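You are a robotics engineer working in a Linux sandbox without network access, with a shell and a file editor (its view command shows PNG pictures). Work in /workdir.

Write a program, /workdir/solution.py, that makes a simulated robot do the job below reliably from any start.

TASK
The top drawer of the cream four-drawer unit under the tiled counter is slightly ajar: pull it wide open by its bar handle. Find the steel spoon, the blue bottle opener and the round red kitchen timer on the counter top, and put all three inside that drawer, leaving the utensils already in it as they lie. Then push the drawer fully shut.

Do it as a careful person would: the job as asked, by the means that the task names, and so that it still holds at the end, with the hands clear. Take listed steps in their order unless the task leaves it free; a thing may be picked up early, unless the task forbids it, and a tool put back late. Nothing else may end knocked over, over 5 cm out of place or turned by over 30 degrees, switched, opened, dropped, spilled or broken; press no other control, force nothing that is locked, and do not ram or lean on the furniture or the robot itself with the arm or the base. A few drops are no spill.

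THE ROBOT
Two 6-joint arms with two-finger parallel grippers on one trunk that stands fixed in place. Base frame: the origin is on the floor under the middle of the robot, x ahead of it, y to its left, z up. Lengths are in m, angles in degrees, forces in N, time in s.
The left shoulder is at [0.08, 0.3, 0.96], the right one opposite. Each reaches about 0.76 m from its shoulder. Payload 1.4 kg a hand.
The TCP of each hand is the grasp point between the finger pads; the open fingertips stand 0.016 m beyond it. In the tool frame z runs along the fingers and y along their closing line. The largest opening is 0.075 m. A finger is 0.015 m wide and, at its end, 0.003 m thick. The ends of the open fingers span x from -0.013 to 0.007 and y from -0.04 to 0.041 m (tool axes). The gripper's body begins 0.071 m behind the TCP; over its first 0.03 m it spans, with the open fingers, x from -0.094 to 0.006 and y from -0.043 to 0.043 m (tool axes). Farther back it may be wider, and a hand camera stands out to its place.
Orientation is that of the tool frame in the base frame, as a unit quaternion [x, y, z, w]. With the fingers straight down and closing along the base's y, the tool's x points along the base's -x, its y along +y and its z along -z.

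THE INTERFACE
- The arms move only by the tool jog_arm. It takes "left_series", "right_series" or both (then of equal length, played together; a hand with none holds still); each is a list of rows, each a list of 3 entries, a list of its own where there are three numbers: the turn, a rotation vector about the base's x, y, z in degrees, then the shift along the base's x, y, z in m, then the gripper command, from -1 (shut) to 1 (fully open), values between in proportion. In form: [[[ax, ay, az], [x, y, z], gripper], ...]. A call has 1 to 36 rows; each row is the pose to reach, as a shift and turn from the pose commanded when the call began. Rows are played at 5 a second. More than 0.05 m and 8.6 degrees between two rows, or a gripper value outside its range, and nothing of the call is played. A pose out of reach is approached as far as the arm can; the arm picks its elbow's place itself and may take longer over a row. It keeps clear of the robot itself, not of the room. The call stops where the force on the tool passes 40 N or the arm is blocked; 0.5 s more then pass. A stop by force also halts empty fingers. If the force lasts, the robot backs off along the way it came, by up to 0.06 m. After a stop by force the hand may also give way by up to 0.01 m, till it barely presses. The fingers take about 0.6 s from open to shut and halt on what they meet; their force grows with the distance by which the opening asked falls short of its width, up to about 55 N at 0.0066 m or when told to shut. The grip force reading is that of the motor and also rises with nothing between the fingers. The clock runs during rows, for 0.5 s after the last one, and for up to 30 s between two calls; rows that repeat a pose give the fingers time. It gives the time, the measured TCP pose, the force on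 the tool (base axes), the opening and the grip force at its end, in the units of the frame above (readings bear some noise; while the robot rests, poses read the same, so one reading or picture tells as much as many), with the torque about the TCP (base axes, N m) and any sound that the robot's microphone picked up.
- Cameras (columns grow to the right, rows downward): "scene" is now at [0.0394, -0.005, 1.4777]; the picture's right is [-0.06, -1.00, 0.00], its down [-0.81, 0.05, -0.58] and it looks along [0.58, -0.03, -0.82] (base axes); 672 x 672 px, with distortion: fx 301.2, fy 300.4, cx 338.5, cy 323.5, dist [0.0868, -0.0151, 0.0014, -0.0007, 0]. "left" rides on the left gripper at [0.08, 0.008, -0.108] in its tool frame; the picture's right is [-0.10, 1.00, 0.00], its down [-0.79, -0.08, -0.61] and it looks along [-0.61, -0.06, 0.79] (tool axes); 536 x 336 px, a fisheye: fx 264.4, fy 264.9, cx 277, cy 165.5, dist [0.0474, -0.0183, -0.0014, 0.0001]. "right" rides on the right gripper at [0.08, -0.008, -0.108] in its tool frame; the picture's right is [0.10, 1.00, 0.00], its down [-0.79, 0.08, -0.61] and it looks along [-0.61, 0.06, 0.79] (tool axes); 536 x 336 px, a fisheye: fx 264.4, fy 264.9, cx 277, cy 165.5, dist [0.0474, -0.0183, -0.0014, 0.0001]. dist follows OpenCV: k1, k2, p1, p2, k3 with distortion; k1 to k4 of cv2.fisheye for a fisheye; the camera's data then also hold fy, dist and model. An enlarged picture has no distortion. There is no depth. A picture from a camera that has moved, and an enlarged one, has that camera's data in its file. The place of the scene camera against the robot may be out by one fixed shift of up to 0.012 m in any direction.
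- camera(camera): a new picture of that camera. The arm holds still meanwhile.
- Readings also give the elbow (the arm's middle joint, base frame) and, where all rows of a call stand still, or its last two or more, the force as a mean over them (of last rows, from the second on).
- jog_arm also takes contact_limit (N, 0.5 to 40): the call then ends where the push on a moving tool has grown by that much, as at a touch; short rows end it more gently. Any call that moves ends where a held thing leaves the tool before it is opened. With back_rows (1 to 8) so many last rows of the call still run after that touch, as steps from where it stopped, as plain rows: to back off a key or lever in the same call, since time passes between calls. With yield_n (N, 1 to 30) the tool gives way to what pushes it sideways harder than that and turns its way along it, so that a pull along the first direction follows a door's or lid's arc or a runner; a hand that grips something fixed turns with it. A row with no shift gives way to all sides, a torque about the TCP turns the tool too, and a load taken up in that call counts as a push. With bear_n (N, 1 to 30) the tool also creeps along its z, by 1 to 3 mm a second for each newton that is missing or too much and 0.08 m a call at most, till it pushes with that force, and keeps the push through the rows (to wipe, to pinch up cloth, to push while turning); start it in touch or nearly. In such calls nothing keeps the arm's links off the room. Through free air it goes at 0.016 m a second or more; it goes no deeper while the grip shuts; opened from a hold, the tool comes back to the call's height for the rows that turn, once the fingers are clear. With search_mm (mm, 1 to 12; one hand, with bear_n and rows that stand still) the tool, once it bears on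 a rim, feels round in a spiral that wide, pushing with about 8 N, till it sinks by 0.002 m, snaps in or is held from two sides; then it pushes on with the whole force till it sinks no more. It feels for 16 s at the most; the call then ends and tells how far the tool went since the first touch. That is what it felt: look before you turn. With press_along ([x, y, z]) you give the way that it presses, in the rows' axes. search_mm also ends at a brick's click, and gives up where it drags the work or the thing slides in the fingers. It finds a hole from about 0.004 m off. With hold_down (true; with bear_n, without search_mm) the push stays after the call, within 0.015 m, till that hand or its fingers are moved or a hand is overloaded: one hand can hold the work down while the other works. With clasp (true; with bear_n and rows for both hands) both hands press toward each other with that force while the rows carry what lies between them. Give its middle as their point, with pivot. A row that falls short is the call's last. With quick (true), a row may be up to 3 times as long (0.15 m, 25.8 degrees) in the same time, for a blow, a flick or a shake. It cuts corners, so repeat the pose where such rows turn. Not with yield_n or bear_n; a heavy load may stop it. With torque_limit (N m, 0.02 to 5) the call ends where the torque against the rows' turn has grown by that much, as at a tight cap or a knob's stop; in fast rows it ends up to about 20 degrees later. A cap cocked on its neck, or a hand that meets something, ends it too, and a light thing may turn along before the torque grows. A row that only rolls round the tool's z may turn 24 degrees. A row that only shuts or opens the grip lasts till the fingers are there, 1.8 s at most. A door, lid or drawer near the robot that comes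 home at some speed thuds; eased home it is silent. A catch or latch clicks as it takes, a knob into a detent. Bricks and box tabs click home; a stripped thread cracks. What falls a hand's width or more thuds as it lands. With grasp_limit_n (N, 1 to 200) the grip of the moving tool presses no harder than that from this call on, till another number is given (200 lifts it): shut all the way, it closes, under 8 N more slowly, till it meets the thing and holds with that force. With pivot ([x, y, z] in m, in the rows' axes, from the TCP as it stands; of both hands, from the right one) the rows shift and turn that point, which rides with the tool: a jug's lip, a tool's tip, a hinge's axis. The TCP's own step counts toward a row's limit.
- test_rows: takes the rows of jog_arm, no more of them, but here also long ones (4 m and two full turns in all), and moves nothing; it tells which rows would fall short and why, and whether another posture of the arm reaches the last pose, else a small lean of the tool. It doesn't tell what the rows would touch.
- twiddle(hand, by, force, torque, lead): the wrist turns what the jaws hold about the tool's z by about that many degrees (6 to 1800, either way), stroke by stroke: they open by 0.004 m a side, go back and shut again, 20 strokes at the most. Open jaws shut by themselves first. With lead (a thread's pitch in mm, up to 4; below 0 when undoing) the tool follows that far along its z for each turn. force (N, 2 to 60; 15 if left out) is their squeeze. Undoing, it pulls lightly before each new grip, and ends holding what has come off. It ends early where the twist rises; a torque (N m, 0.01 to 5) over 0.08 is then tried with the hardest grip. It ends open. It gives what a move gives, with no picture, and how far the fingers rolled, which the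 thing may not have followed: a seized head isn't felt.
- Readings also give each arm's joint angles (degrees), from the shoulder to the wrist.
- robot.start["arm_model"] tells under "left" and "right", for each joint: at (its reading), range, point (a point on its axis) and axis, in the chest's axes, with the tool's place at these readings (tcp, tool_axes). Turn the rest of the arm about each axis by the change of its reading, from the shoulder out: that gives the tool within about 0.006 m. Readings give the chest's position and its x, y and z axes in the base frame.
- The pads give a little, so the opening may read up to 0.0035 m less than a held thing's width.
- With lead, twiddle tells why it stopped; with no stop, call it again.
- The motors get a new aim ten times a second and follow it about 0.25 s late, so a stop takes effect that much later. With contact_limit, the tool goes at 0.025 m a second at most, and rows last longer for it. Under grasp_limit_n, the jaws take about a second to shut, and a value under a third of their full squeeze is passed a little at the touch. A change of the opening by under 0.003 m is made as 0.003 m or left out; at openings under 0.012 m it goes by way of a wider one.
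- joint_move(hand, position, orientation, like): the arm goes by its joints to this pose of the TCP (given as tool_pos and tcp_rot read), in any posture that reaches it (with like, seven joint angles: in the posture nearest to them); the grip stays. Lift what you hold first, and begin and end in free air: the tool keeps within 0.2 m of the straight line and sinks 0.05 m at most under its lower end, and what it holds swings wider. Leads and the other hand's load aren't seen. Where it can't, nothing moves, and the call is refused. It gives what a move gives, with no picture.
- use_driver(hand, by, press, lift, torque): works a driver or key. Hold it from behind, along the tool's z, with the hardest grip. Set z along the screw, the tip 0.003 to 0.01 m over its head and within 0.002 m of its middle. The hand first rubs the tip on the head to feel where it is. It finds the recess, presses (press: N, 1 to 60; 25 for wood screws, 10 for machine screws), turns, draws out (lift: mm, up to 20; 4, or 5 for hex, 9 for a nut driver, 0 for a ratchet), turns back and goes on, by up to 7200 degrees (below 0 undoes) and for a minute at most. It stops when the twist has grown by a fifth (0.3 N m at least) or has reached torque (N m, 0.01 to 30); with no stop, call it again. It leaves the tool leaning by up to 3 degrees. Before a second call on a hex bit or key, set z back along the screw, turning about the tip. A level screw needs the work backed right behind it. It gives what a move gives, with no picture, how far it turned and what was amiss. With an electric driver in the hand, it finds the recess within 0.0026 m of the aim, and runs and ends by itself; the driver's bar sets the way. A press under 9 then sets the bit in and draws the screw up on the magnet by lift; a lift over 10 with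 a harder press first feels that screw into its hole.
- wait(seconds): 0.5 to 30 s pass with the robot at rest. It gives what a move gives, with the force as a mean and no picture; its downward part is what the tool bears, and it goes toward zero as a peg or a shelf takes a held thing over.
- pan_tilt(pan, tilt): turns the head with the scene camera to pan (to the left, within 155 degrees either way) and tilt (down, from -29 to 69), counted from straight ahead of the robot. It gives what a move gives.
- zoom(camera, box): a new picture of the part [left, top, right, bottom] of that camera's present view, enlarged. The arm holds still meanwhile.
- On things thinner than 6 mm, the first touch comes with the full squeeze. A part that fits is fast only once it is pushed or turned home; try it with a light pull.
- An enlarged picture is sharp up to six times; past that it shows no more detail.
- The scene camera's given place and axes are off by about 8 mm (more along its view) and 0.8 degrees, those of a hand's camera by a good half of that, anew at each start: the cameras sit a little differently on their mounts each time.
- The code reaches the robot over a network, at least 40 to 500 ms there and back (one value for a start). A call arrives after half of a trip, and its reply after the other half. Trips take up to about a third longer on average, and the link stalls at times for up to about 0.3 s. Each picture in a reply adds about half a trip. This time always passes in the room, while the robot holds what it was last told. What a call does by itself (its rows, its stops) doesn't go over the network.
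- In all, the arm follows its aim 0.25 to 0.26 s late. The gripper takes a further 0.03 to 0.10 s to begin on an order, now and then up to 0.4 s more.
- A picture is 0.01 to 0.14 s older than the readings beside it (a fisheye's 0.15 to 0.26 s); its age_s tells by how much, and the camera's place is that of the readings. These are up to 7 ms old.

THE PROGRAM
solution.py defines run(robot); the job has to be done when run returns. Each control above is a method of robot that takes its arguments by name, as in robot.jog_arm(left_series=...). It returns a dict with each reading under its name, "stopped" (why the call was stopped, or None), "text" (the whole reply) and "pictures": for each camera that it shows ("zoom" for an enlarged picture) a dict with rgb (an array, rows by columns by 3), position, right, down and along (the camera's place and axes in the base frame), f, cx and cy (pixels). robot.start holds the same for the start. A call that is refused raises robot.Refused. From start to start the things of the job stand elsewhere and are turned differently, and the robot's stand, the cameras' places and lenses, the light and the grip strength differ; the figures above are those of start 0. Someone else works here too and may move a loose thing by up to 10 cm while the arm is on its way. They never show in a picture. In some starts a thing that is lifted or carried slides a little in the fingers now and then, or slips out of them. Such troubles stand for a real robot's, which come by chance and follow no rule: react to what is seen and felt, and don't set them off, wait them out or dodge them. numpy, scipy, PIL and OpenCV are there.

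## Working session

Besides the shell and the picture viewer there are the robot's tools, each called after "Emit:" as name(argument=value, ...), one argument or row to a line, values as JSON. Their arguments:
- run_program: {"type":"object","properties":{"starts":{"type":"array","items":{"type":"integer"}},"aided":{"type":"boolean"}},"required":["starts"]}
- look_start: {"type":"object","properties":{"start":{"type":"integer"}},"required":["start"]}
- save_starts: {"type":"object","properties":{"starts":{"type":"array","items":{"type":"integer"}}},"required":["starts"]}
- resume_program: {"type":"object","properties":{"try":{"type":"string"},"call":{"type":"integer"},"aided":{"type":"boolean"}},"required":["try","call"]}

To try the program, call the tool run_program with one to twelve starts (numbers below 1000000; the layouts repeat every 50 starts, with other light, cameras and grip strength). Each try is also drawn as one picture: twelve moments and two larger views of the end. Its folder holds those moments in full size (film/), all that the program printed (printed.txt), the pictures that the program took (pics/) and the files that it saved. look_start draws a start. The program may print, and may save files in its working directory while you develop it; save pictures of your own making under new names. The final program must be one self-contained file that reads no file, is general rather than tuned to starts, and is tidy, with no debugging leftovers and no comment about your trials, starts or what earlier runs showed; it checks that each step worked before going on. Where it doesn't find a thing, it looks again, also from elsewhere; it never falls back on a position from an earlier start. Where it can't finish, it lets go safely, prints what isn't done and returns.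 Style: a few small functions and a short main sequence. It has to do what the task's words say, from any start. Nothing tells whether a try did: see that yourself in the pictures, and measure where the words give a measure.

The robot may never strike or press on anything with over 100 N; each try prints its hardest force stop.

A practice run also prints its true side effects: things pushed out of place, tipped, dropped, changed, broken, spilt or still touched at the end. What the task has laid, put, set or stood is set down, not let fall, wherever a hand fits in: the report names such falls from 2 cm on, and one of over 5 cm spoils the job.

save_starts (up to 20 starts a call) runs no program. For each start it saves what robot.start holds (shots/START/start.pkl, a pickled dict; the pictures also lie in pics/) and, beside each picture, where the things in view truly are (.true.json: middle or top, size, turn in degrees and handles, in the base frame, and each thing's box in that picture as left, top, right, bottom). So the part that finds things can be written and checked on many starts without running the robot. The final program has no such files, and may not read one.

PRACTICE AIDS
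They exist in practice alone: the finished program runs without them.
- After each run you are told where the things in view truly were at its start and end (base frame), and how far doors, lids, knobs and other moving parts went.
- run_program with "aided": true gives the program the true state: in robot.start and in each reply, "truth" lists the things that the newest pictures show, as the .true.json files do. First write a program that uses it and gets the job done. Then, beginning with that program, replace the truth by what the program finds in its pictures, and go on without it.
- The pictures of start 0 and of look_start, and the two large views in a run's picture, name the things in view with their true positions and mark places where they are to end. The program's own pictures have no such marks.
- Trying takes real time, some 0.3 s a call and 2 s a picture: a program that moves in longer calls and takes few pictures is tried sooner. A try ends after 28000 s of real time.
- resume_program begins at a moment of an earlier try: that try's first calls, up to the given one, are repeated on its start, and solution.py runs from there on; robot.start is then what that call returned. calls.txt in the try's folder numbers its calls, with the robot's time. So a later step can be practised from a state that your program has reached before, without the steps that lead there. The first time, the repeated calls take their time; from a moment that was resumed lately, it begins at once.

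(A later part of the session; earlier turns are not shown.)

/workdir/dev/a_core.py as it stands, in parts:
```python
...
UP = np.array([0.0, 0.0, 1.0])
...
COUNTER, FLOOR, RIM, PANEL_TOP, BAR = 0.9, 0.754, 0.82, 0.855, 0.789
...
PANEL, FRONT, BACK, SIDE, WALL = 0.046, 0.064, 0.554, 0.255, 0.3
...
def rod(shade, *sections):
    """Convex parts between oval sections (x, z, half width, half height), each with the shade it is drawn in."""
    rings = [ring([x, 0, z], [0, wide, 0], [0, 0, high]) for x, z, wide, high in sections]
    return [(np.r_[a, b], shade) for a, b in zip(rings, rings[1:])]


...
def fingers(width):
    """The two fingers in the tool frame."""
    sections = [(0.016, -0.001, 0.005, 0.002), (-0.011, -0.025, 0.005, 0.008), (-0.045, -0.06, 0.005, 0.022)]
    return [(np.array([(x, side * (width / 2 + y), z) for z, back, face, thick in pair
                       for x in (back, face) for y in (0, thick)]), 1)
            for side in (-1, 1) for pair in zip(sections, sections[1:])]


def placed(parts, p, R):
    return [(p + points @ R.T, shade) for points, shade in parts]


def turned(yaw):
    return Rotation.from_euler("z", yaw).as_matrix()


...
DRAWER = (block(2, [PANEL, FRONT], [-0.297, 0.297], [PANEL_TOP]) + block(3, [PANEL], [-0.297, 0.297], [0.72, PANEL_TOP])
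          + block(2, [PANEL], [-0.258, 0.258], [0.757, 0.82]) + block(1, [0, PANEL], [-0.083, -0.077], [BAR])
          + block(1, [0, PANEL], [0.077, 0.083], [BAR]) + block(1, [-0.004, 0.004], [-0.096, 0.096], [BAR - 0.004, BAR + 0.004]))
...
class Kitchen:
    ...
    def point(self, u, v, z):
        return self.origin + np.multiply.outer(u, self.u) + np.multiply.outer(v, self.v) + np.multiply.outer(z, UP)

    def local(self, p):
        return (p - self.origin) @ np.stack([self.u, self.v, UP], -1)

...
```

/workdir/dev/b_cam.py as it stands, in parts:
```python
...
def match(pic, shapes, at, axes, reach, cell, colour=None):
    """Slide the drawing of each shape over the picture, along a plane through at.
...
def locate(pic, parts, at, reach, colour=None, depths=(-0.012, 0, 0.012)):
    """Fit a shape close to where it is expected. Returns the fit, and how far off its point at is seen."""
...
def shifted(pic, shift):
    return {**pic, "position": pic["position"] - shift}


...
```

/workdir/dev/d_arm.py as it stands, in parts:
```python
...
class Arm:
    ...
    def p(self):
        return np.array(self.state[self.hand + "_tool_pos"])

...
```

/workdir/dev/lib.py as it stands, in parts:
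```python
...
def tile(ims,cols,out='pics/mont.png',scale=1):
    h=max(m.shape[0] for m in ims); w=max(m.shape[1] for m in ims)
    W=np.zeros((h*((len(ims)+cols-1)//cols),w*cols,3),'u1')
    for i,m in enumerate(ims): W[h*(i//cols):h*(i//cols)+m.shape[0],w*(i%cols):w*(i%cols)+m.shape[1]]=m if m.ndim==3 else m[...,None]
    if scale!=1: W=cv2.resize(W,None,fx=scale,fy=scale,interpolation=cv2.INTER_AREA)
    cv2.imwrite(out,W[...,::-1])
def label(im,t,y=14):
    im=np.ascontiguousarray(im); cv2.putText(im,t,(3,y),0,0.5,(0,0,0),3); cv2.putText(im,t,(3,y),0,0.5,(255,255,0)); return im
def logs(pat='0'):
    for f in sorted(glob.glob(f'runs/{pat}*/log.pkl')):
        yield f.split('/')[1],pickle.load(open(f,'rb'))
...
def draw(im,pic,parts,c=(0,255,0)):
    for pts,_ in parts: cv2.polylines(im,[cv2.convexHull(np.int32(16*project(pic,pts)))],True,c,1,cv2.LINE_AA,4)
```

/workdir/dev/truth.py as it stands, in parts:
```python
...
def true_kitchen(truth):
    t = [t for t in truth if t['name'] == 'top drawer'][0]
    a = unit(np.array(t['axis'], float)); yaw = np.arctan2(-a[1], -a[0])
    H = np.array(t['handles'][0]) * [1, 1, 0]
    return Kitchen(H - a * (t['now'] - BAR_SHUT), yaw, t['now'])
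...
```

```bash
cd /workdir; cat dev/truth.py dev/exp6.py dev/lib.py
```

```text
GRIP_SHIFT = {'opener': -0.002, 'spoon': 0.008}
def true_kitchen(truth):
    t = [t for t in truth if t['name'] == 'top drawer'][0]
    a = unit(np.array(t['axis'], float)); yaw = np.arctan2(-a[1], -a[0])
    H = np.array(t['handles'][0]) * [1, 1, 0]
    return Kitchen(H - a * (t['now'] - BAR_SHUT), yaw, t['now'])
def true_thing(truth, kind):
    for t in truth:
        if t['name'] == {'timer': 'kitchen timer', 'opener': 'bottle opener', 'spoon': 'steel spoon'}[kind.name]:
            yaw = np.radians(t['yaw']); c = np.array(t['centre']); c[2] = COUNTER if c[2] > 0.88 else FLOOR
            return Thing(kind, c + GRIP_SHIFT.get(kind.name, 0) * heading(yaw), yaw)
def true_free():
    C = Kitchen.CELL
    m = np.zeros((int((BACK - FRONT) / C), int(2 * SIDE / C)), bool)
    for u0, u1, v0, v1 in [(.136, .27, .158, .182), (.27, .426, .142, .198), (.148, .31, .072, .088), (.31, .414, .053, .107), (.131, .35, -.007, .007), (.35, .43, -.024, .024), (.211, .3, -.075, -.065), (.3, .351, -.085, -.055), (.198, .285, -.2, -.12), (.285, .39, -.17, -.15)]:
        m[int((u0 - FRONT) / C):int((u1 - FRONT) / C), int((v0 + SIDE) / C):int((v1 + SIDE) / C)] = 1
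    tall = ndimage.binary_opening(m, np.ones((17, 17)))
    return np.stack([ndimage.distance_transform_edt(~a) * C for a in (m, tall)], -1)
import pickle
LOG=[]
def log(tag,pic,**kw):
    LOG.append(dict(tag=tag,pic=pic,truth=LAST[0],**kw))
LAST=[None]
class Spy:
    def __init__(s,robot): s._r=robot; s.start=robot.start; s.Refused=robot.Refused
    def __getattr__(s,n):
        f=getattr(s._r,n)
        def g(**kw):
            r=f(**kw)
            if r.get('truth'): LAST[0]=r['truth']
            return r
        return g
def job(robot):
    L,Rr=Arm(robot,'left'),Arm(robot,'right')
    robot.pan_tilt(pan=-8,tilt=52)
    L.fold(); Rr.fold()
    view=robot.camera(camera='scene')['pictures']['scene']; log('scene',view); T=LAST[0]
    k=true_kitchen(T)
    for kind in (TIMER,OPENER,SPOON): k.things[kind]=true_thing(T,kind)
    log('front',enlarge(robot,view,k.point(*grid([-0.1,0.02],[-0.32,0.32],[0.76,0.9]))))
    log('counter',enlarge(robot,view,k.point(*grid([-0.01,0.33],[-0.68,-0.05],[0.9]))))
    widest,slide=plan_opening(k)
    p,R=slide(k.out); p,R=p[0],R[0]
    L.opening=0.045
    L.travel(k,solve('left',p-0.06*R[:,2],R)[0]); L.settle(p-0.06*R[:,2],R)
    log('bar1',L.look(),p=L.p,R=L.R,w=L.width)
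    L.settle(p-0.03*R[:,2],R)
    log('bar2',L.look(),p=L.p,R=L.R,w=L.width)
    print('bar in',L.line(p,R,step=0.008),(L.p-p)@R)
    L.grip(0); print('bar width',L.width,(L.p-p)@R)
    log('bar3',L.look(),p=L.p,R=L.R,w=L.width)
    P,Rs=slide(np.arange(k.out+0.005,widest,0.015)); P=P+(L.p-p)
    print('pull',L.play(P,Rs),k.local(L.p)-k.local(P[-1]),L.force,L.width)
    k.out=BAR_SHUT-k.local(L.p-0.004*L.R[:,2])[0]; held=(L.p,L.R)
    L.grip(0.035); L.line(L.p-0.04*L.R[:,2]); L.travel(k,L.folded)
    log('drawer',enlarge(robot,view,k.point(*grid([k.bar_u,0.0],[-0.3,0.3],[0.754,0.85]))),out=k.out)
    print('out',k.out,[t['now'] for t in LAST[0] if t['name']=='top drawer'])
    k.free=true_free()
    for kind in KINDS:
        th=k.things[kind]; pl=plan_move(k,'right',th)
        if not pl: print(kind.name,'NO PLAN'); continue
        g,sp=pl; R=g.R; p=th.at+g.offset; z=R[:,2]
        print(kind.name,'tilt,lean',np.degrees([g.tilt,g.lean]).round(),np.round(sp.dbg,3))
        Rr.opening=kind.opening
        h=p-hover_gap(kind)*z
        Rr.travel(k,solve('right',h,R)[0]); Rr.settle(h,R)
        log('h1'+kind.name,Rr.look(),p=Rr.p,R=Rr.R,w=Rr.width)
        t2=true_thing(LAST[0],kind)
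        if t2 is not None and np.linalg.norm(t2.at-th.at)>0.01: print('MOVED',t2.at-th.at); k.things[kind]=t2; Rr.travel(k,Rr.folded); continue
        Rr.settle(h+0.02*z,R)
        log('h2'+kind.name,Rr.look(),p=Rr.p,R=Rr.R,w=Rr.width)
        f0=Rr.force
        if kind is TIMER: st=Rr.line(p,R,step=0.006,contact_limit=20)
        else:
            Rr.line(p-0.012*z,R)
            for i in range(2):
                st=Rr.play([Rr.p]*7,[Rr.R]*7,bear_n=3); print('   bear',st,((Rr.p-p)@R).round(4),Rr.force)
            if kind is OPENER: print(Rr.state['text'][:200].replace('\n',' '))
        print('  down',st,((Rr.p-p)@R).round(4),f0,Rr.force)
        log('h3'+kind.name,Rr.look(),p=Rr.p,R=Rr.R,w=Rr.width)
        if st and kind is TIMER: Rr.line(h,R); Rr.travel(k,Rr.folded); continue
        Rr.grip(0); print('  width',Rr.width,((Rr.p-p)@R).round(4),Rr.force); zg=Rr.p[2]-p[2]
        st=Rr.line(Rr.p+0.02*UP-0.02*z); print('  lift',st,Rr.width)
        log('h4'+kind.name,Rr.look(),p=Rr.p,R=Rr.R,w=Rr.width)
        if Rr.width<0.002: Rr.travel(k,Rr.folded); continue
        balls=np.r_[hand_balls(kind.width),np.c_[(th.balls()[:,:3]-p)@R,th.balls()[:,3]]]
        st=Rr.follow(plan_route(k,'right',Rr.q,solve('right',sp.p+0.06*UP,sp.R)[0],balls,kind),step=0.025); print('  carry',st,Rr.width)
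        if st: print(Rr.state['text'][:600]); Rr.grip(kind.opening); Rr.travel(k,Rr.folded); continue
        Rr.settle(sp.p+0.03*UP,sp.R); f0=Rr.force
        log('place'+kind.name,enlarge(robot,view,Rr.p+np.array(grid(*[[-0.08,0.08]]*3)).T),p=Rr.p,R=Rr.R,w=Rr.width,gp=p,gR=R,th=(th.at,th.yaw))
        log('placeH'+kind.name,Rr.look(),p=Rr.p,R=Rr.R,w=Rr.width)
        for i in range(2): st=Rr.play([Rr.p]*9,[Rr.R]*9,bear_n=3,press_along=[0,0,-1]); print('  set',st,(Rr.p-sp.p).round(4),'zg',round(zg,4),Rr.force)
        log('h5'+kind.name,Rr.look(),p=Rr.p,R=Rr.R,w=Rr.width)
        Rr.grip(kind.width+0.014); Rr.line(Rr.p+0.09*UP); k.things[kind]=sp.thing
        Rr.travel(k,Rr.folded)
        log('drawer',enlarge(robot,view,k.point(*grid([k.bar_u,0.0],[-0.3,0.3],[0.754,0.85]))),out=k.out)
        t2=true_thing(LAST[0],kind); print('  lies',t2 and (t2.at-sp.thing.at).round(4))
    p,R=held; L.opening=0.04
    L.travel(k,solve('left',p-0.04*R[:,2],R)[0]); L.settle(p-0.03*R[:,2],R); L.line(p,R,step=0.008); L.grip(0); print('bar width',L.width)
    P,Rs=slide(np.arange(k.out,0.045,-0.012)); P=P+(L.p-P[0]); k.things={}; k.free=None
    print('push',L.play(P,Rs),L.force); k.out=0.05
    L.grip(0.035); L.line(L.p-0.05*L.R[:,2]); 
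    hand,p,R=plan_push(k); A=L if hand=='left' else Rr
    if A is Rr: L.travel(k,L.folded)
    A.opening=0; A.travel(k,solve(hand,p-0.08*k.u,R)[0]); A.settle(p-0.07*k.u,R); f0=A.force
    A.line(p-0.04*k.u,R,step=0.008)
    for i in range(3): st=A.play([A.p]*10,[A.R]*10,bear_n=5,press_along=k.u.tolist()); print('shut',hand,st,(k.local(A.p)-k.local(p)).round(4),A.force)
    A.line(p-0.07*k.u,R); k.out=0; A.travel(k,A.folded)
    log('shut',enlarge(robot,view,k.point(*grid([-0.1,0.02],[-0.32,0.32],[0.76,0.9]))))
def run(robot):
    try: job(Spy(robot))
    finally: pickle.dump(LOG,open('log.pkl','wb'))
import sys,pickle,glob,re,time
for f in ('a_core','b_cam','truth'): exec(open(f'dev/{f}.py').read())
def tile(ims,cols,out='pics/mont.png',scale=1):
    h=max(m.shape[0] for m in ims); w=max(m.shape[1] for m in ims)
    W=np.zeros((h*((len(ims)+cols-1)//cols),w*cols,3),'u1')
    for i,m in enumerate(ims): W[h*(i//cols):h*(i//cols)+m.shape[0],w*(i%cols):w*(i%cols)+m.shape[1]]=m if m.ndim==3 else m[...,None]
    if scale!=1: W=cv2.resize(W,None,fx=scale,fy=scale,interpolation=cv2.INTER_AREA)
    cv2.imwrite(out,W[...,::-1])
def label(im,t,y=14):
    im=np.ascontiguousarray(im); cv2.putText(im,t,(3,y),0,0.5,(0,0,0),3); cv2.putText(im,t,(3,y),0,0.5,(255,255,0)); return im
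def logs(pat='0'):
    for f in sorted(glob.glob(f'runs/{pat}*/log.pkl')):
        yield f.split('/')[1],pickle.load(open(f,'rb'))
def gridrect(pic,o,a,b,ra,rb,res=0.0003,g=0.01):
    A=np.arange(*ra,res); B=np.arange(*rb,res)
    uv=project(pic,o+A[None,:,None]*a+B[:,None,None]*b).astype('f4')
    im=cv2.remap(np.ascontiguousarray(pic['rgb']),uv[...,0],uv[...,1],cv2.INTER_CUBIC)
    for k in np.arange(np.ceil(ra[0]/g),ra[1]/g):
        x=min(int((k*g-ra[0])/res),im.shape[1]-1); im[::4,x]=(255,0,255); cv2.putText(im,f'{k*g*100:.0f}',(x+2,12),0,0.35,(255,0,255))
    for k in np.arange(np.ceil(rb[0]/g),rb[1]/g):
        y=min(int((k*g-rb[0])/res),im.shape[0]-1); im[y,::4]=(255,0,255); cv2.putText(im,f'{k*g*100:.0f}',(2,y+12),0,0.35,(255,0,255))
    return im
def draw(im,pic,parts,c=(0,255,0)):
    for pts,_ in parts: cv2.polylines(im,[cv2.convexHull(np.int32(16*project(pic,pts)))],True,c,1,cv2.LINE_AA,4)
```

```bash
cd /workdir; cat dev/exp5.py dev/t1.py dev/t4.py dev/t5.py dev/off1.py; ls runs | tail -40
```

```text
import pickle
LOG=[]
def log(tag,pic,**kw):
    LOG.append(dict(tag=tag,pic=pic,truth=LAST[0],**kw))
LAST=[None]
class Spy:
    def __init__(s,robot): s._r=robot; s.start=robot.start; s.Refused=robot.Refused
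    def __getattr__(s,n):
        f=getattr(s._r,n)
        def g(**kw):
            r=f(**kw)
            if r.get('truth'): LAST[0]=r['truth']
            return r
        return g
def plan_show(k,hand,eye,target):
    du,dv,dz,yaw,tilt,lean=grid([-0.12,-0.06,0,0.06],[-0.12,-0.06,0,0.06],[0,0.04,0.08],degrees(-120,120,20),degrees(-30,45,15),degrees(-30,30,15))
    p=target+du[:,None]*k.u+dv[:,None]*k.v+dz[:,None]*UP; R=orient(yaw,tilt,lean)
    ray=unit(p-eye); t=np.einsum('ni,nij->nj',ray,R)
    q,spare=solve(hand,p,R)
    ok=np.flatnonzero((spare>0.015)&(t[:,0]<-0.75)&(t[:,2]<0.55)&(t[:,2]>-0.2))
    cl=k.clearance(hand,q[ok],hand_balls(0.04)); ok=ok[cl>0.04]
    if not len(ok): return None
    c=np.linalg.norm(p[ok]-target,axis=1)+0.03*np.abs(lean[ok])+0.05*np.abs(t[ok,1])+0.03*np.abs(q[ok,4])+0.01*np.abs(q[ok,5])
    b=ok[c.argmin()]; print('show',(p[b]-target).round(2),np.degrees([yaw[b],tilt[b],lean[b]]).round(),t[b].round(2))
    return q[b]
def job(robot):
    L,Rr=Arm(robot,'left'),Arm(robot,'right')
    robot.pan_tilt(pan=-8,tilt=52)
    L.fold(); Rr.fold()
    view=robot.camera(camera='scene')['pictures']['scene']; log('scene',view); T=LAST[0]
    k=true_kitchen(T)
    for kind in (TIMER,OPENER,SPOON):
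        t=true_thing(T,kind)
        if t: k.things[kind]=t
    log('front',enlarge(robot,view,k.point(*grid([-0.1,0.06],[-0.32,0.34],[0.76,0.9]))))
    log('counter',enlarge(robot,view,k.point(*grid([-0.01,0.33],[-0.68,-0.05],[0.9]))))
    def show(tag,target):
        q=plan_show(k,'right',view['position'],target)
        if q is None: print('no show',tag); return
        Rr.opening=0.04; Rr.travel(k,q); Rr.play([Rr.p]*2,[Rr.R]*2)
        log(tag,enlarge(robot,view,Rr.p+np.array(grid(*[[-0.05,0.05]]*3)).T),p=Rr.p,R=Rr.R,w=Rr.width)
    show('tipA',k.point(0.06,-0.35,0.98))
    log('tipH',Rr.look(),p=Rr.p,R=Rr.R,w=Rr.width)
    Rr.travel(k,Rr.folded)
    widest,slide=plan_opening(k)
    p,R=slide(k.out); p,R=p[0],R[0]
    L.opening=0.045
    L.travel(k,solve('left',p-0.06*R[:,2],R)[0]); L.settle(p-0.045*R[:,2],R)
    log('bar1',L.look(),p=L.p,R=L.R,w=L.width)
    L.line(p,R,step=0.008)
    L.grip(0); print('bar width',L.width,(L.p-p)@R)
    P,Rs=slide(np.arange(k.out+0.005,widest,0.015)); P=P+(L.p-p)
    print('pull',L.play(P,Rs),k.local(L.p)-k.local(P[-1]),L.force,L.width)
    k.out=BAR_SHUT-k.local(L.p-0.004*L.R[:,2])[0]; held=(L.p,L.R)
    L.grip(0.035); L.line(L.p-0.04*L.R[:,2]); L.travel(k,L.folded)
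    log('drawer',enlarge(robot,view,k.point(*grid([k.bar_u,0.0],[-0.3,0.3],[0.754,0.85]))),out=k.out)
    k.free=true_free()
    show('tipC',k.point(k.bar_u+0.16,-0.14,0.88))
    for kind in k.things:
        th=k.things[kind]; gs=plan_grasps(k,'right',th)
        if not gs: print(kind.name,'NO PLAN'); continue
        g=gs[0]; R=g.R; p=th.at+g.offset; z=R[:,2]
        Rr.opening=kind.opening
        h=p-hover_gap(kind)*z
        Rr.travel(k,solve('right',h,R)[0]); Rr.settle(h,R)
        log('h1'+kind.name,Rr.look(),p=Rr.p,R=Rr.R,w=Rr.width,tilt=g.tilt)
        t2=true_thing(LAST[0],kind)
        if t2 is not None and np.linalg.norm(t2.at-th.at)>0.01: print('MOVED',kind.name,t2.at-th.at); k.things[kind]=t2
        Rr.line(h+0.04*UP)
def run(robot):
    try: job(Spy(robot))
    finally: pickle.dump(LOG,open('log.pkl','wb'))
exec(open('dev/lib.py').read())
def draw(im,pic,parts,c=(0,255,0)):
    for pts,_ in parts: cv2.polylines(im,[cv2.convexHull(np.int32(16*project(pic,pts)))],True,c,1,cv2.LINE_AA,4)
ims=[]
for n,L in logs('0'):
    E={e['tag']:e for e in L[::-1]}
    if 'counter' not in E: continue
    T=L[0]['truth']; kt=true_kitchen(T); t0=time.time()
    k=find_counter(E['scene']['pic']); s=f"{n} yaw {np.degrees(k.yaw-kt.yaw):.1f} o {(kt.local(k.origin)[:2]*1e3).round()} {time.time()-t0:.1f}s"
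    fit,bar=find_drawer(E['front']['pic'],k); s+=f" | bar {fit:.2f} {(k.local(bar)[:2]*1e3).round()}"
    im=E['front']['pic']['rgb'].copy(); draw(im,E['front']['pic'],placed(DRAWER,bar-BAR*UP,turned(k.yaw))); ims.append(label(im,n))
    im=E['counter']['pic']['rgb'].copy()
    for kind in KINDS:
        t0=time.time(); fit,th=find_thing(E['counter']['pic'],kind,k.point(0.17,-0.36,COUNTER),(k.u,k.v),(0.17,0.3)); t=true_thing(T,kind)
        draw(im,E['counter']['pic'],th.parts())
        s+=f" | {fit:.2f} {(kt.local(th.at)-kt.local(t.at))[:2].round(3)*1e3} "+(f"{(np.degrees(th.yaw-t.yaw)+180)%360-180:.0f}d" if kind is not TIMER else '')
    print(s,f'{time.time()-t0:.1f}s'); ims.append(im)
tile(ims[6:14],4,scale=0.75)
exec(open('dev/lib.py').read())
from scipy.optimize import least_squares
def moved(pic,x):
    M=Rotation.from_rotvec(x[3:]).as_matrix()
    return dict(pic,position=pic['position']+x[:3],**{a:M@pic[a] for a in('right','down','along')})
def tipfit(pic,e,reach):
    ax=across(pic,e['p']); tip=e['p']+0.016*e['R'][:,2]; ray=np.cross(*ax)
    turns=[Rotation.from_rotvec(a*ray+b*e['R'][:,2]).as_matrix() for a,b in zip(*grid(degrees(-6,6,3),degrees(-6,6,6)))]
    return match(pic,[placed(fingers(e['w']),tip+M@(e['p']-tip),M@e['R']) for M in turns],tip,ax,(reach,reach),0.0007,dark),ax
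for n,L in logs('0'):
    E={e['tag']:e for e in L[::-1]}
    if 'counter' not in E: continue
    T=L[0]['truth']; kt=true_kitchen(T); pairs=[]
    for kind in KINDS:
        t=true_thing(T,kind); _,th=find_thing(E['counter']['pic'],kind,t.at,(kt.u,kt.v),(0.04,0.04)); pairs.append((t.at,th.at))
    pairs.append((kt.point(kt.bar_u,0,BAR),find_drawer(E['front']['pic'],kt)[1]))
    k2=true_kitchen(E['drawer']['truth']); pairs.append((k2.point(k2.bar_u,0,BAR),find_drawer(E['drawer']['pic'],k2)[1]))
    v=E['scene']['pic']
    r=least_squares(lambda x:np.r_[np.concatenate([project(moved(v,x),a)-project(v,b) for a,b in pairs])/0.6,x[:3]/0.007,x[3:]/0.008],np.zeros(6),x_scale=0.01)
    print(n,'cam',(r.x[:3]*1e3).round(),np.degrees(r.x[3:]).round(1),'res',r.fun[:10].std().round(1),'open bar seen-true',(kt.local(pairs[-1][1])-kt.local(pairs[-1][0]))[:2].round(3))
    for e in L:
        if e['tag'] in('tipA','tipB','tipC'):
            (fit,i,sh),ax=tipfit(moved(e['pic'],r.x),e,0.035); print('   ',e['tag'],round(fit,2),'arm err (tool axes)',(sh@e['R']*1e3).round(),np.degrees(solve('right',e['p'],e['R'])[0]).round())
        if e['tag'][:2]=='h1':
            kind=[k for k in KINDS if k.name==e['tag'][2:]][0]; t=true_thing(e['truth'],kind)
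            (f0,i,sh),ax=tipfit(e['pic'],e,0.014); pic=dict(e['pic'],position=e['pic']['position']-sh)
            at=t.at+kind.grip_height*UP; ax=across(pic,at); ray=np.cross(*ax)
            V=[(a,b,c) for a in degrees(-6,6,6) for b in degrees(-6,6,6) for c in (-.012,0,.012)]
            shapes=[[(at+(p-at)@Rotation.from_rotvec(a*ray+b*UP).as_matrix().T+c*ray,s) for p,s in t.parts()] for a,b,c in V]
            fit,i,s2=match(pic,shapes,at,ax,(0.025,0.025),0.0007,kind.colour)
            print('   ',e['tag'],round(f0,2),(sh@e['R']*1e3).round(),round(fit,2),'arm err',(-s2@e['R']*1e3).round(),np.round(V[i],2),np.degrees(solve('right',e['p'],e['R'])[0]).round())
exec(open('dev/lib.py').read())
ims=[];OUT={}
for n,L in logs(sys.argv[1]):
    for e in L:
        if re.match('h[123]',e['tag']):
            kind=[k for k in KINDS if k.name==e['tag'][2:]][0]; t=true_thing(e['truth'],kind)
            if t is None: continue
            t0=time.time(); f0,sh=locate(e['pic'],placed(fingers(e['w']),e['p'],e['R']),e['p']+0.016*e['R'][:,2],0.014,dark,[0]); pic=shifted(e['pic'],sh)
            at=t.at+kind.grip_height*UP; fit,s2=locate(pic,t.parts(),at,0.035,kind.colour,*([np.arange(-0.024,0.025,0.004)] if kind is TIMER else []))
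            ray=unit(at-pic['position']); OUT.setdefault((kind.name,n),[]).append(f"{fit:.2f} d{s2@ray*1e3:4.0f} y{-s2@e['R'][:,1]*1e3:4.0f} x{-s2@np.cross(e['R'][:,1],ray)*1e3:4.0f} t{np.degrees(np.arccos(-e['R'][2,2])):.0f}")
            if kind.name==sys.argv[2] and e['tag'][1]=='1':
                im=pic['rgb'].copy(); draw(im,pic,placed(t.parts(),s2,np.eye(3))); ims.append(cv2.resize(im[:220,150:390],None,fx=1.6,fy=1.6))
tile(ims,5)
for k in sorted(OUT): print(k[0].ljust(6),k[1].ljust(12),' | '.join(OUT[k]))
import json,sys,time
for f in ('a_core','c_plan','truth'): exec(open(f'dev/{f}.py').read())
def load(s):
    T={}
    for c in ['scene','left','right']:
        for t in json.load(open(f'shots/{s}/pics/000_{c}.true.json'))['things']: T[t['name']]=t
    return list(T.values())
if __name__=='__main__':
  for s in (map(int,sys.argv[1:]) if len(sys.argv)>1 else range(38)):
    T=load(s); k=true_kitchen(T); t0=time.time(); print('==',s)
    plan_push(k); k.out,_=plan_opening(k); k.free=true_free()
    for kind in (TIMER,OPENER,SPOON):
        th=true_thing(T,kind)
        if th: k.things[kind]=th
    for kind in list(k.things):
        th=k.things[kind]; pl=plan_move(k,'right',th)
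        if not pl: print('  ',kind.name,'NONE',len(plan_grasps(k,'right',th))); del k.things[kind]; continue
        g,sp=pl; l=k.local(sp.thing.at)
        print('  ',kind.name,'tilt %.0f lean %.0f dyaw %.0f z %.3f sc %.3f'%(np.degrees(g.tilt),np.degrees(g.lean),(np.degrees(g.yaw-th.yaw)+90)%180-90,g.offset[2],g.score),'-> %.2f %.2f yaw %.0f'%(l[0]-k.bar_u,l[1],np.degrees(sp.thing.yaw-k.yaw)%360),np.round(sp.dbg,3).tolist())
        k.things[kind]=sp.thing
    print('   t',round(time.time()-t0,1))
002_start1
004_start2
005_start2
006_start2
007_start0
008_start0
009_start13
009_start4
010_start51
010_start52
010_start53
011_start105
011_start156
011_start207
011_start258
011_start310
011_start361
012_start156
012_start361
012_start51
012_start52
```

View /workdir/start0/pics/000_scene.png

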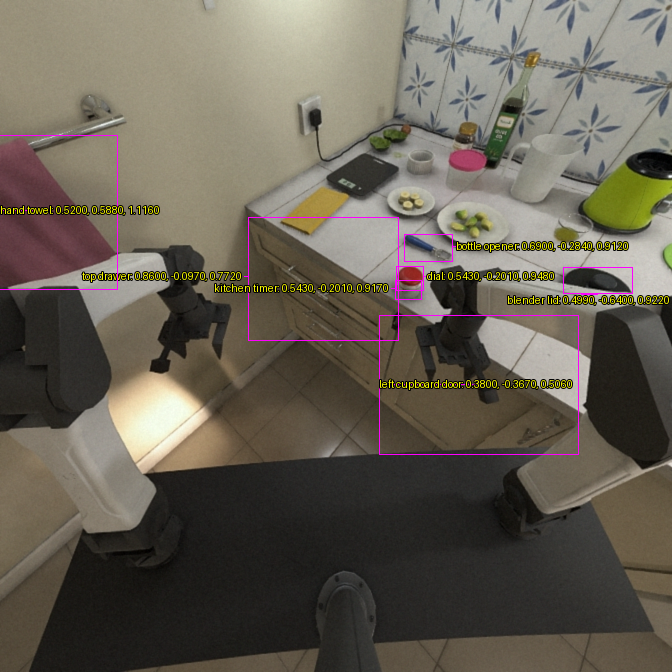

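```bash
cd /workdir; python dev/t1.py; cat > dev/t6.py <<'EOF'
exec(open('dev/lib.py').read())
ims=[]
for n,L in logs('01'):
    for e in L:
        if e['tag']=='drawer':
            ims.append(label(e['pic']['rgb'].copy(),n)); break
tile(ims[:6],3,scale=0.8)
EOF
python dev/t6.py
```

```text
008_start0 yaw 0.4 o [ 10. -36.] 1.8s | bar 0.43 [-29.  10.] | 0.51 [-1. -2.] 1d | 0.40 [ 5. -6.] -2d | 0.62 [ 4. -6.]  0.0s
009_start13 yaw 0.4 o [ 11. -21.] 1.7s | bar 0.58 [-54.   9.] | 0.65 [ 11. -12.] 0d | 0.48 [ 13. -12.] 0d | 0.51 [  9. -10.]  0.0s
009_start4 yaw 0.8 o [ -8. -38.] 1.5s | bar 0.53 [-53.  22.] | 0.62 [-8. -2.] -1d | 0.36 [-14.  -8.] 3d | 0.61 [-15. -10.]  0.0s
010_start51 yaw -0.6 o [  4. -19.] 1.8s | bar 0.50 [-54.  10.] | 0.47 [ -2. -11.] -1d | 0.44 [ -2. -10.] -2d | 0.57 [ -4. -12.]  0.0s
010_start52 yaw -0.4 o [10. -9.] 1.5s | bar 0.56 [-54.  10.] | 0.57 [3. 6.] 0d | 0.44 [2. 2.] -0d | 0.55 [1. 1.]  0.0s
010_start53 yaw 0.6 o [ 13. -40.] 1.5s | bar 0.52 [-52.  19.] | 0.71 [ 14. -11.] 0d | 0.48 [ 12. -14.] 0d | 0.54 [ 10. -13.]  0.0s
011_start105 yaw -0.8 o [26.  9.] 1.6s | bar 0.52 [-53.  14.] | 0.74 [17. 12.] 1d | 0.36 [21. 14.] -3d | 0.55 [19. 13.]  0.0s
011_start156 yaw 0.4 o [  5. -22.] 1.5s | bar 0.55 [-52.  15.] | 0.61 [6. 3.] 0d | 0.43 [2. 2.] 2d | 0.57 [1. 0.]  0.0s
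011_start207 yaw 0.4 o [ -4. -32.] 1.5s | bar 0.46 [-31.  12.] | 0.57 [-8. -1.] -1d | 0.40 [-13.  -4.] -1d | 0.58 [-13.  -3.]  0.0s
011_start258 yaw -0.6 o [ -2. -10.] 1.6s | bar 0.50 [-57.   8.] | 0.73 [-13.  -5.] -0d | 0.47 [-10.  -4.] -2d | 0.60 [-10.  -4.]  0.0s
011_start310 yaw -0.8 o [18. 23.] 1.7s | bar 0.46 [-56.   8.] | 0.68 [ 7. 11.] 1d | 0.44 [10. 15.] -0d | 0.44 [15. 16.]  0.0s
011_start361 yaw 0.2 o [ 7. -4.] 1.7s | bar 0.50 [-55.   9.] | 0.64 [ 1. 10.] 1d | 0.38 [1. 5.] 2d | 0.57 [-0.  5.]  0.0s
012_start156 yaw 0.4 o [  5. -17.] 1.6s | bar 0.55 [-52.  11.] | 0.61 [6. 3.] 0d | 0.43 [2. 2.] 2d | 0.57 [1. 0.]  0.0s
012_start361 yaw 0.2 o [ 7. -4.] 1.6s | bar 0.52 [-55.   9.] | 0.65 [ 1. 10.] 1d | 0.36 [-0.  5.] 2d | 0.58 [-0.  5.]  0.0s
012_start51 yaw -0.6 o [  4. -29.] 1.7s | bar 0.50 [-54.  20.] | 0.47 [ -2. -11.] -1d | 0.43 [ -2. -10.] -2d | 0.58 [ -4. -12.]  0.0s
012_start52 yaw -0.4 o [10. -9.] 1.7s | bar 0.56 [-54.  10.] | 0.56 [4. 6.] 2d | 0.42 [2. 2.] -0d | 0.54 [1. 1.]  0.0s
```

View /workdir/pics/mont.png

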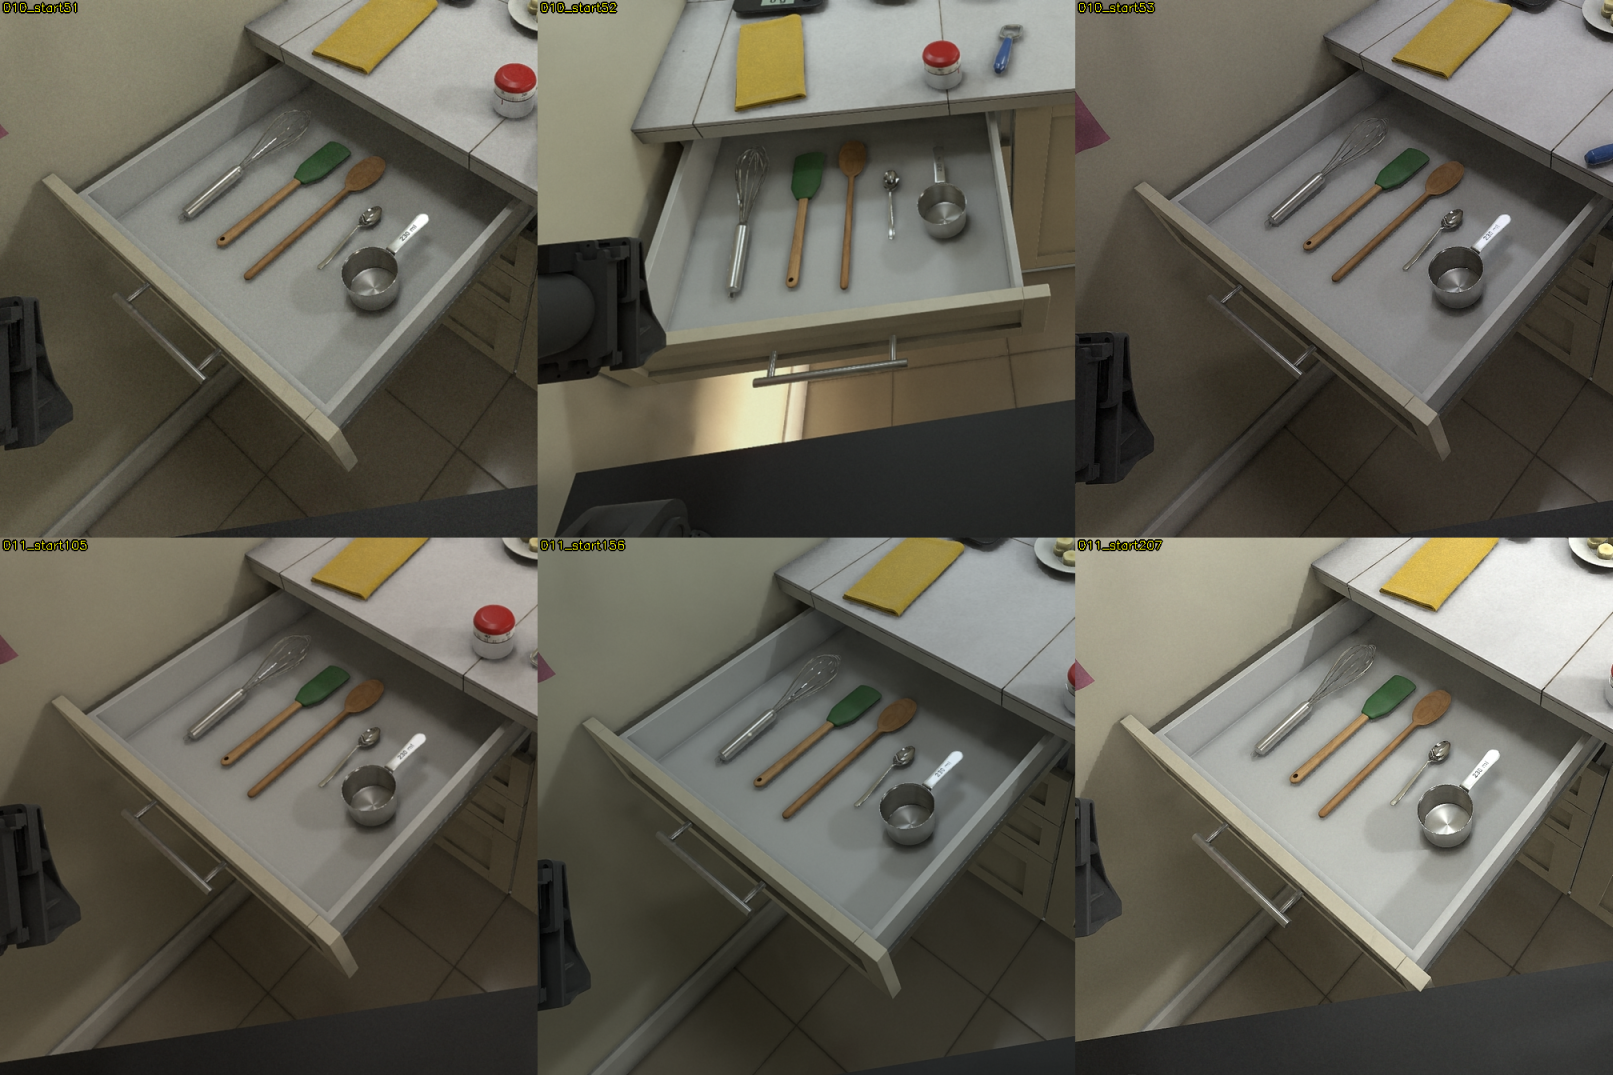

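```bash
cd /workdir; cat > dev/t7.py <<'EOF'
exec(open('dev/lib.py').read())
ims=[]
for n,L in logs('0'):
    s=n
    for e in L:
        if re.match('bar[12]',e['tag']):
            k=true_kitchen(e['truth']) if any(t['name']=='top drawer' for t in e['truth']) else true_kitchen(L[0]['truth'])
            f0,sh=locate(e['pic'],placed(fingers(e['w']),e['p'],e['R']),e['p']+0.016*e['R'][:,2],0.014,dark,[0]); pic=shifted(e['pic'],sh)
            bar=k.point(k.bar_u,0,BAR); parts=placed(DRAWER[-3:],bar-BAR*UP,turned(k.yaw))
            fit,s2=locate(pic,parts,bar,0.035,None,np.arange(-0.024,0.025,0.006))
            s+=f" | out {k.out:.3f} f0 {f0:.2f} {(sh@e['R']*1e3).round()} fit {fit:.2f} {((k.local(s2)-k.local(0*s2))*1e3).round()}"
            if e['tag']=='bar1':
                im=pic['rgb'].copy(); draw(im,pic,placed(parts,s2,np.eye(3))); draw(im,pic,placed(fingers(e['w']),e['p'],e['R']),(255,0,0)); ims.append(label(im,n))
    print(s)
tile(ims[:12],3)
EOF
python dev/t7.py
```

```text
008_start0 | out 0.050 f0 0.20 [1. 1. 1.] fit 0.73 [13. 25. -7.] | out 0.050 f0 0.21 [1. 3. 1.] fit 0.68 [13. 24. -5.]
009_start13 | out 0.050 f0 0.23 [4. 1. 3.] fit 0.58 [ 11.  10. -11.] | out 0.050 f0 0.26 [2. 1. 2.] fit 0.53 [ 6. 29. -5.]
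009_start4 | out 0.050 f0 0.17 [-2.  7. -1.] fit 0.76 [13. 21.  7.] | out 0.050 f0 0.20 [-1.  6. -1.] fit 0.70 [17. 23.  3.]
010_start51 | out 0.050 f0 0.18 [-4.  2. -2.] fit 0.77 [15. 21. -4.]
010_start52 | out 0.050 f0 0.26 [1. 1. 1.] fit 0.55 [-0. -7. -4.]
010_start53 | out 0.050 f0 0.20 [ 1. -3.  1.] fit 0.64 [14. 19. -3.]
011_start105 | out 0.050 f0 0.16 [-0.  5.  0.] fit 0.77 [  9.  25. -12.]
011_start156 | out 0.050 f0 0.19 [-3. -1. -2.] fit 0.74 [10. 17.  4.]
011_start207 | out 0.050 f0 0.14 [1. 3. 1.] fit 0.63 [14. 26. -2.]
011_start258 | out 0.050 f0 0.17 [0. 0. 0.] fit 0.58 [ 20.   9. -11.]
011_start310 | out 0.050 f0 0.23 [-0.  2.  0.] fit 0.63 [ 6. 25.  3.]
011_start361 | out 0.050 f0 0.17 [ 2. -2.  1.] fit 0.53 [15. 26. -1.]
012_start156 | out 0.050 f0 0.19 [-3. -1. -2.] fit 0.74 [11. 17.  6.] | out 0.050 f0 0.21 [-1. -0. -1.] fit 0.69 [ 3. 15.  8.]
012_start361 | out 0.050 f0 0.17 [ 1. -1.  1.] fit 0.60 [15. 28. -0.] | out 0.050 f0 0.18 [ 1. -2.  1.] fit 0.54 [16. 23. -1.]
012_start51 | out 0.050 f0 0.17 [-4.  2. -3.] fit 0.79 [15. 22. -4.] | out 0.050 f0 0.20 [-4.  2. -2.] fit 0.74 [ 8. 22. -1.]
012_start52 | out 0.050 f0 0.24 [2. 1. 2.] fit 0.56 [ 6. -9. -7.] | out 0.050 f0 0.26 [1. 1. 1.] fit 0.56 [-1. -4. -6.]
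```

View /workdir/pics/mont.png

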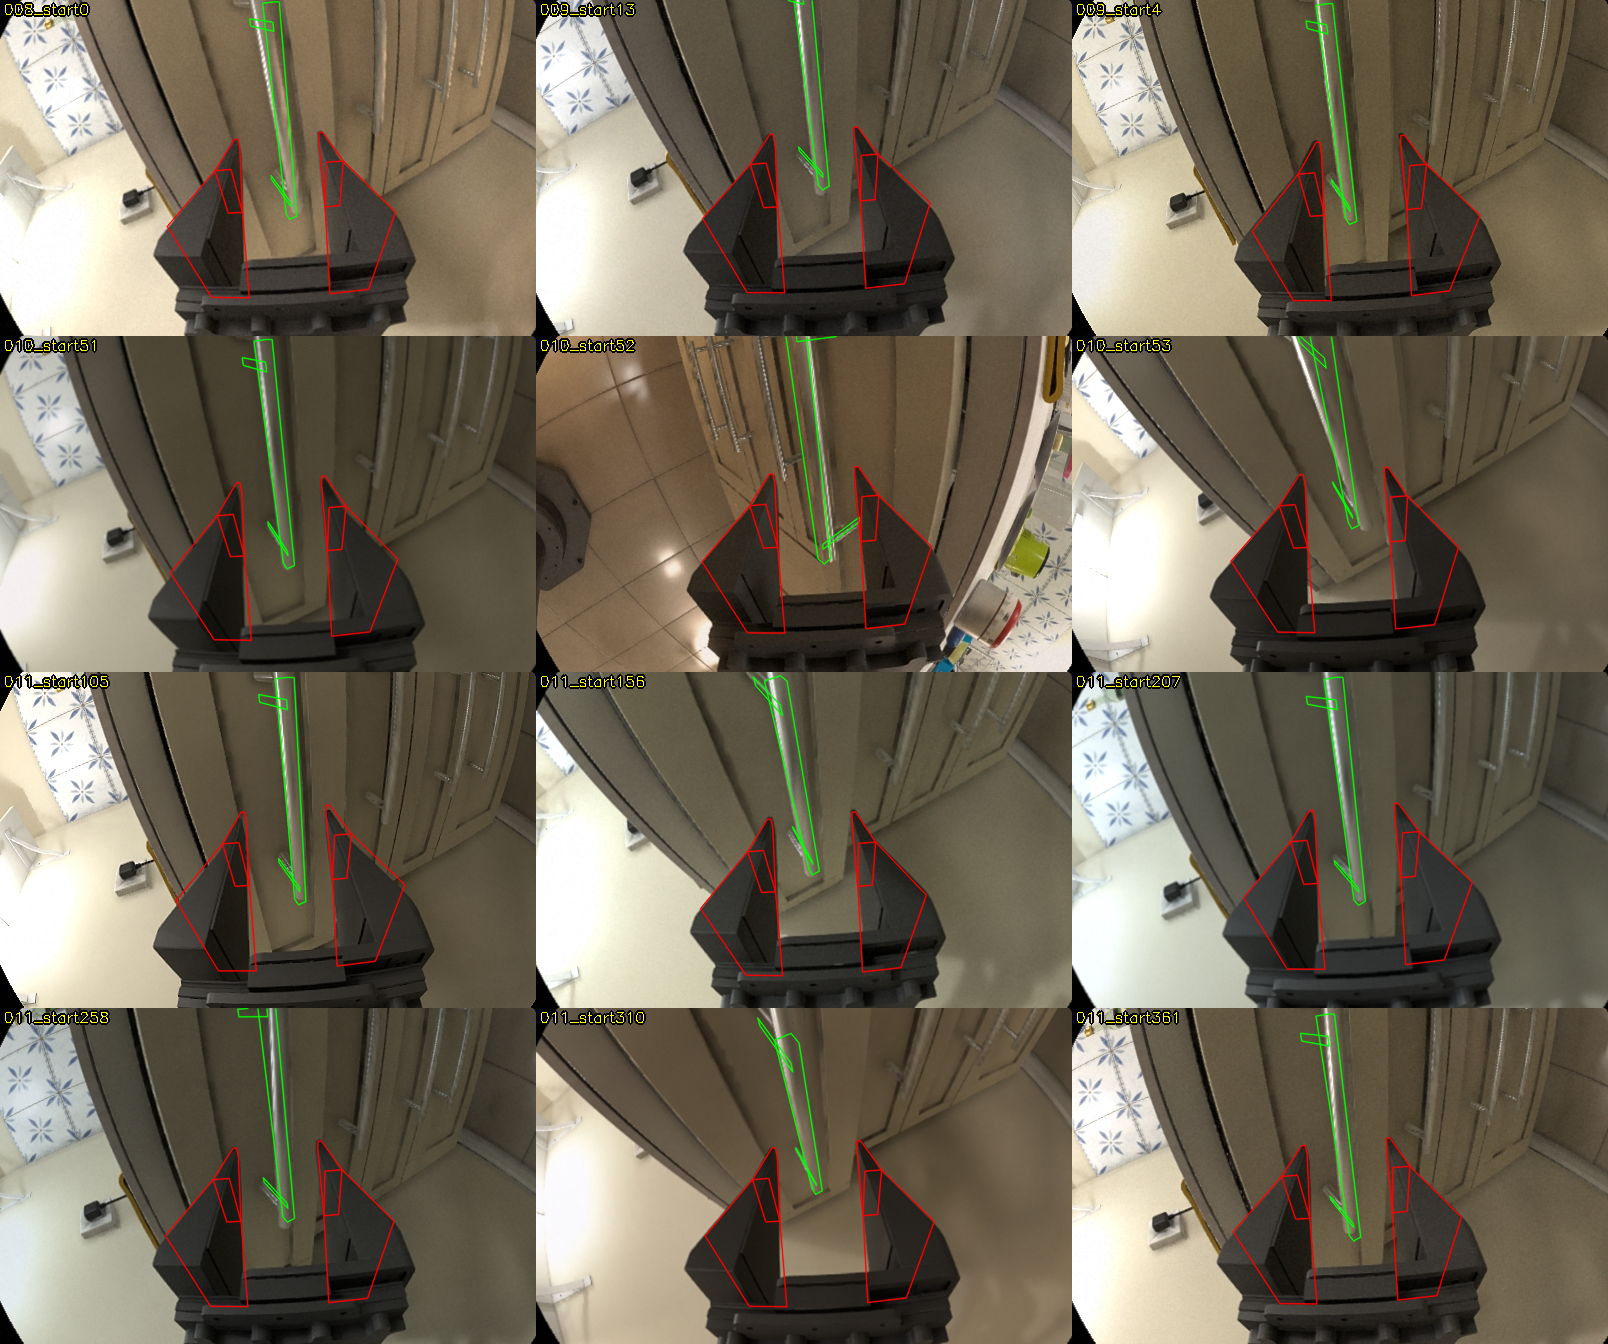

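```bash
cd /workdir; cat > dev/t7.py <<'EOF'
exec(open('dev/lib.py').read())
def pale(r,g,b):
    warmth=(r-b)/(r+b+20)
    return 12*(np.median(warmth[g>0])-warmth)
ims=[]
for n,L in logs('0'):
    s=n
    for e in L:
        if re.match('bar[12]',e['tag']):
            k=true_kitchen(e['truth']) if any(t['name']=='top drawer' for t in e['truth']) else true_kitchen(L[0]['truth'])
            f0,sh=locate(e['pic'],placed(fingers(e['w']),e['p'],e['R']),e['p']+0.016*e['R'][:,2],0.014,dark,[0]); pic=shifted(e['pic'],sh)
            bar=k.point(k.bar_u,0,BAR); 
            B=[(p@turned(np.pi/2).T,s_) for p,s_ in rod(1,(-0.096,BAR,0.006,0.006),(0.096,BAR,0.006,0.006))]+[(p+[0,y,0],1) for y in(-.08,.08) for p,_ in rod(1,(0,BAR,.004,.004),(PANEL,BAR,.004,.004))]
            parts=placed(B,bar-BAR*UP,turned(k.yaw))
            fit,s2=locate(pic,parts,bar,0.035,pale,np.arange(-0.024,0.025,0.008))
            s+=f" | out {k.out:.3f} f0 {f0:.2f} {(sh@e['R']*1e3).round()} fit {fit:.2f} {((k.local(s2)-k.local(0*s2))*1e3).round()}"
            if e['tag']=='bar1':
                im=pic['rgb'].copy(); draw(im,pic,placed(parts,s2,np.eye(3))); ims.append(label(cv2.resize(im[:260,160:380],None,fx=1.4,fy=1.4),n))
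    print(s)
tile(ims[:15],5)
EOF
python dev/t7.py
```

```text
008_start0 | out 0.050 f0 0.20 [1. 1. 1.] fit 0.25 [15. 22. -7.] | out 0.050 f0 0.21 [1. 3. 1.] fit 0.21 [13. 24. -5.]
009_start13 | out 0.050 f0 0.23 [4. 1. 3.] fit 0.15 [12.  8. -9.] | out 0.050 f0 0.26 [2. 1. 2.] fit 0.12 [12.  8. -8.]
009_start4 | out 0.050 f0 0.17 [-2.  7. -1.] fit 0.30 [19. 23.  5.] | out 0.050 f0 0.20 [-1.  6. -1.] fit 0.23 [17. 23.  5.]
010_start51 | out 0.050 f0 0.18 [-4.  2. -2.] fit 0.37 [16. 20. -4.]
010_start52 | out 0.050 f0 0.26 [1. 1. 1.] fit 0.19 [ 5. -7. -3.]
010_start53 | out 0.050 f0 0.20 [ 1. -3.  1.] fit 0.09 [18.  6. -2.]
011_start105 | out 0.050 f0 0.16 [-0.  5.  0.] fit 0.18 [ 10.  24. -13.]
011_start156 | out 0.050 f0 0.19 [-3. -1. -2.] fit 0.19 [14. 22.  5.]
011_start207 | out 0.050 f0 0.14 [1. 3. 1.] fit 0.15 [17. 21. -3.]
011_start258 | out 0.050 f0 0.17 [0. 0. 0.] fit 0.13 [15.  1. -9.]
011_start310 | out 0.050 f0 0.23 [-0.  2.  0.] fit 0.08 [9. 5. 2.]
011_start361 | out 0.050 f0 0.17 [ 2. -2.  1.] fit 0.13 [21. 13. -4.]
012_start156 | out 0.050 f0 0.19 [-3. -1. -2.] fit 0.19 [16. 21.  4.] | out 0.050 f0 0.21 [-1. -0. -1.] fit 0.20 [14. 22.  7.]
012_start361 | out 0.050 f0 0.17 [ 1. -1.  1.] fit 0.19 [22. 11. -4.] | out 0.050 f0 0.18 [ 1. -2.  1.] fit 0.15 [21. 13. -4.]
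012_start51 | out 0.050 f0 0.17 [-4.  2. -3.] fit 0.40 [15. 22. -4.] | out 0.050 f0 0.20 [-4.  2. -2.] fit 0.37 [15. 21. -4.]
012_start52 | out 0.050 f0 0.24 [2. 1. 2.] fit 0.23 [ 3. -9. -3.] | out 0.050 f0 0.26 [1. 1. 1.] fit 0.19 [ 5. -3. -5.]
```

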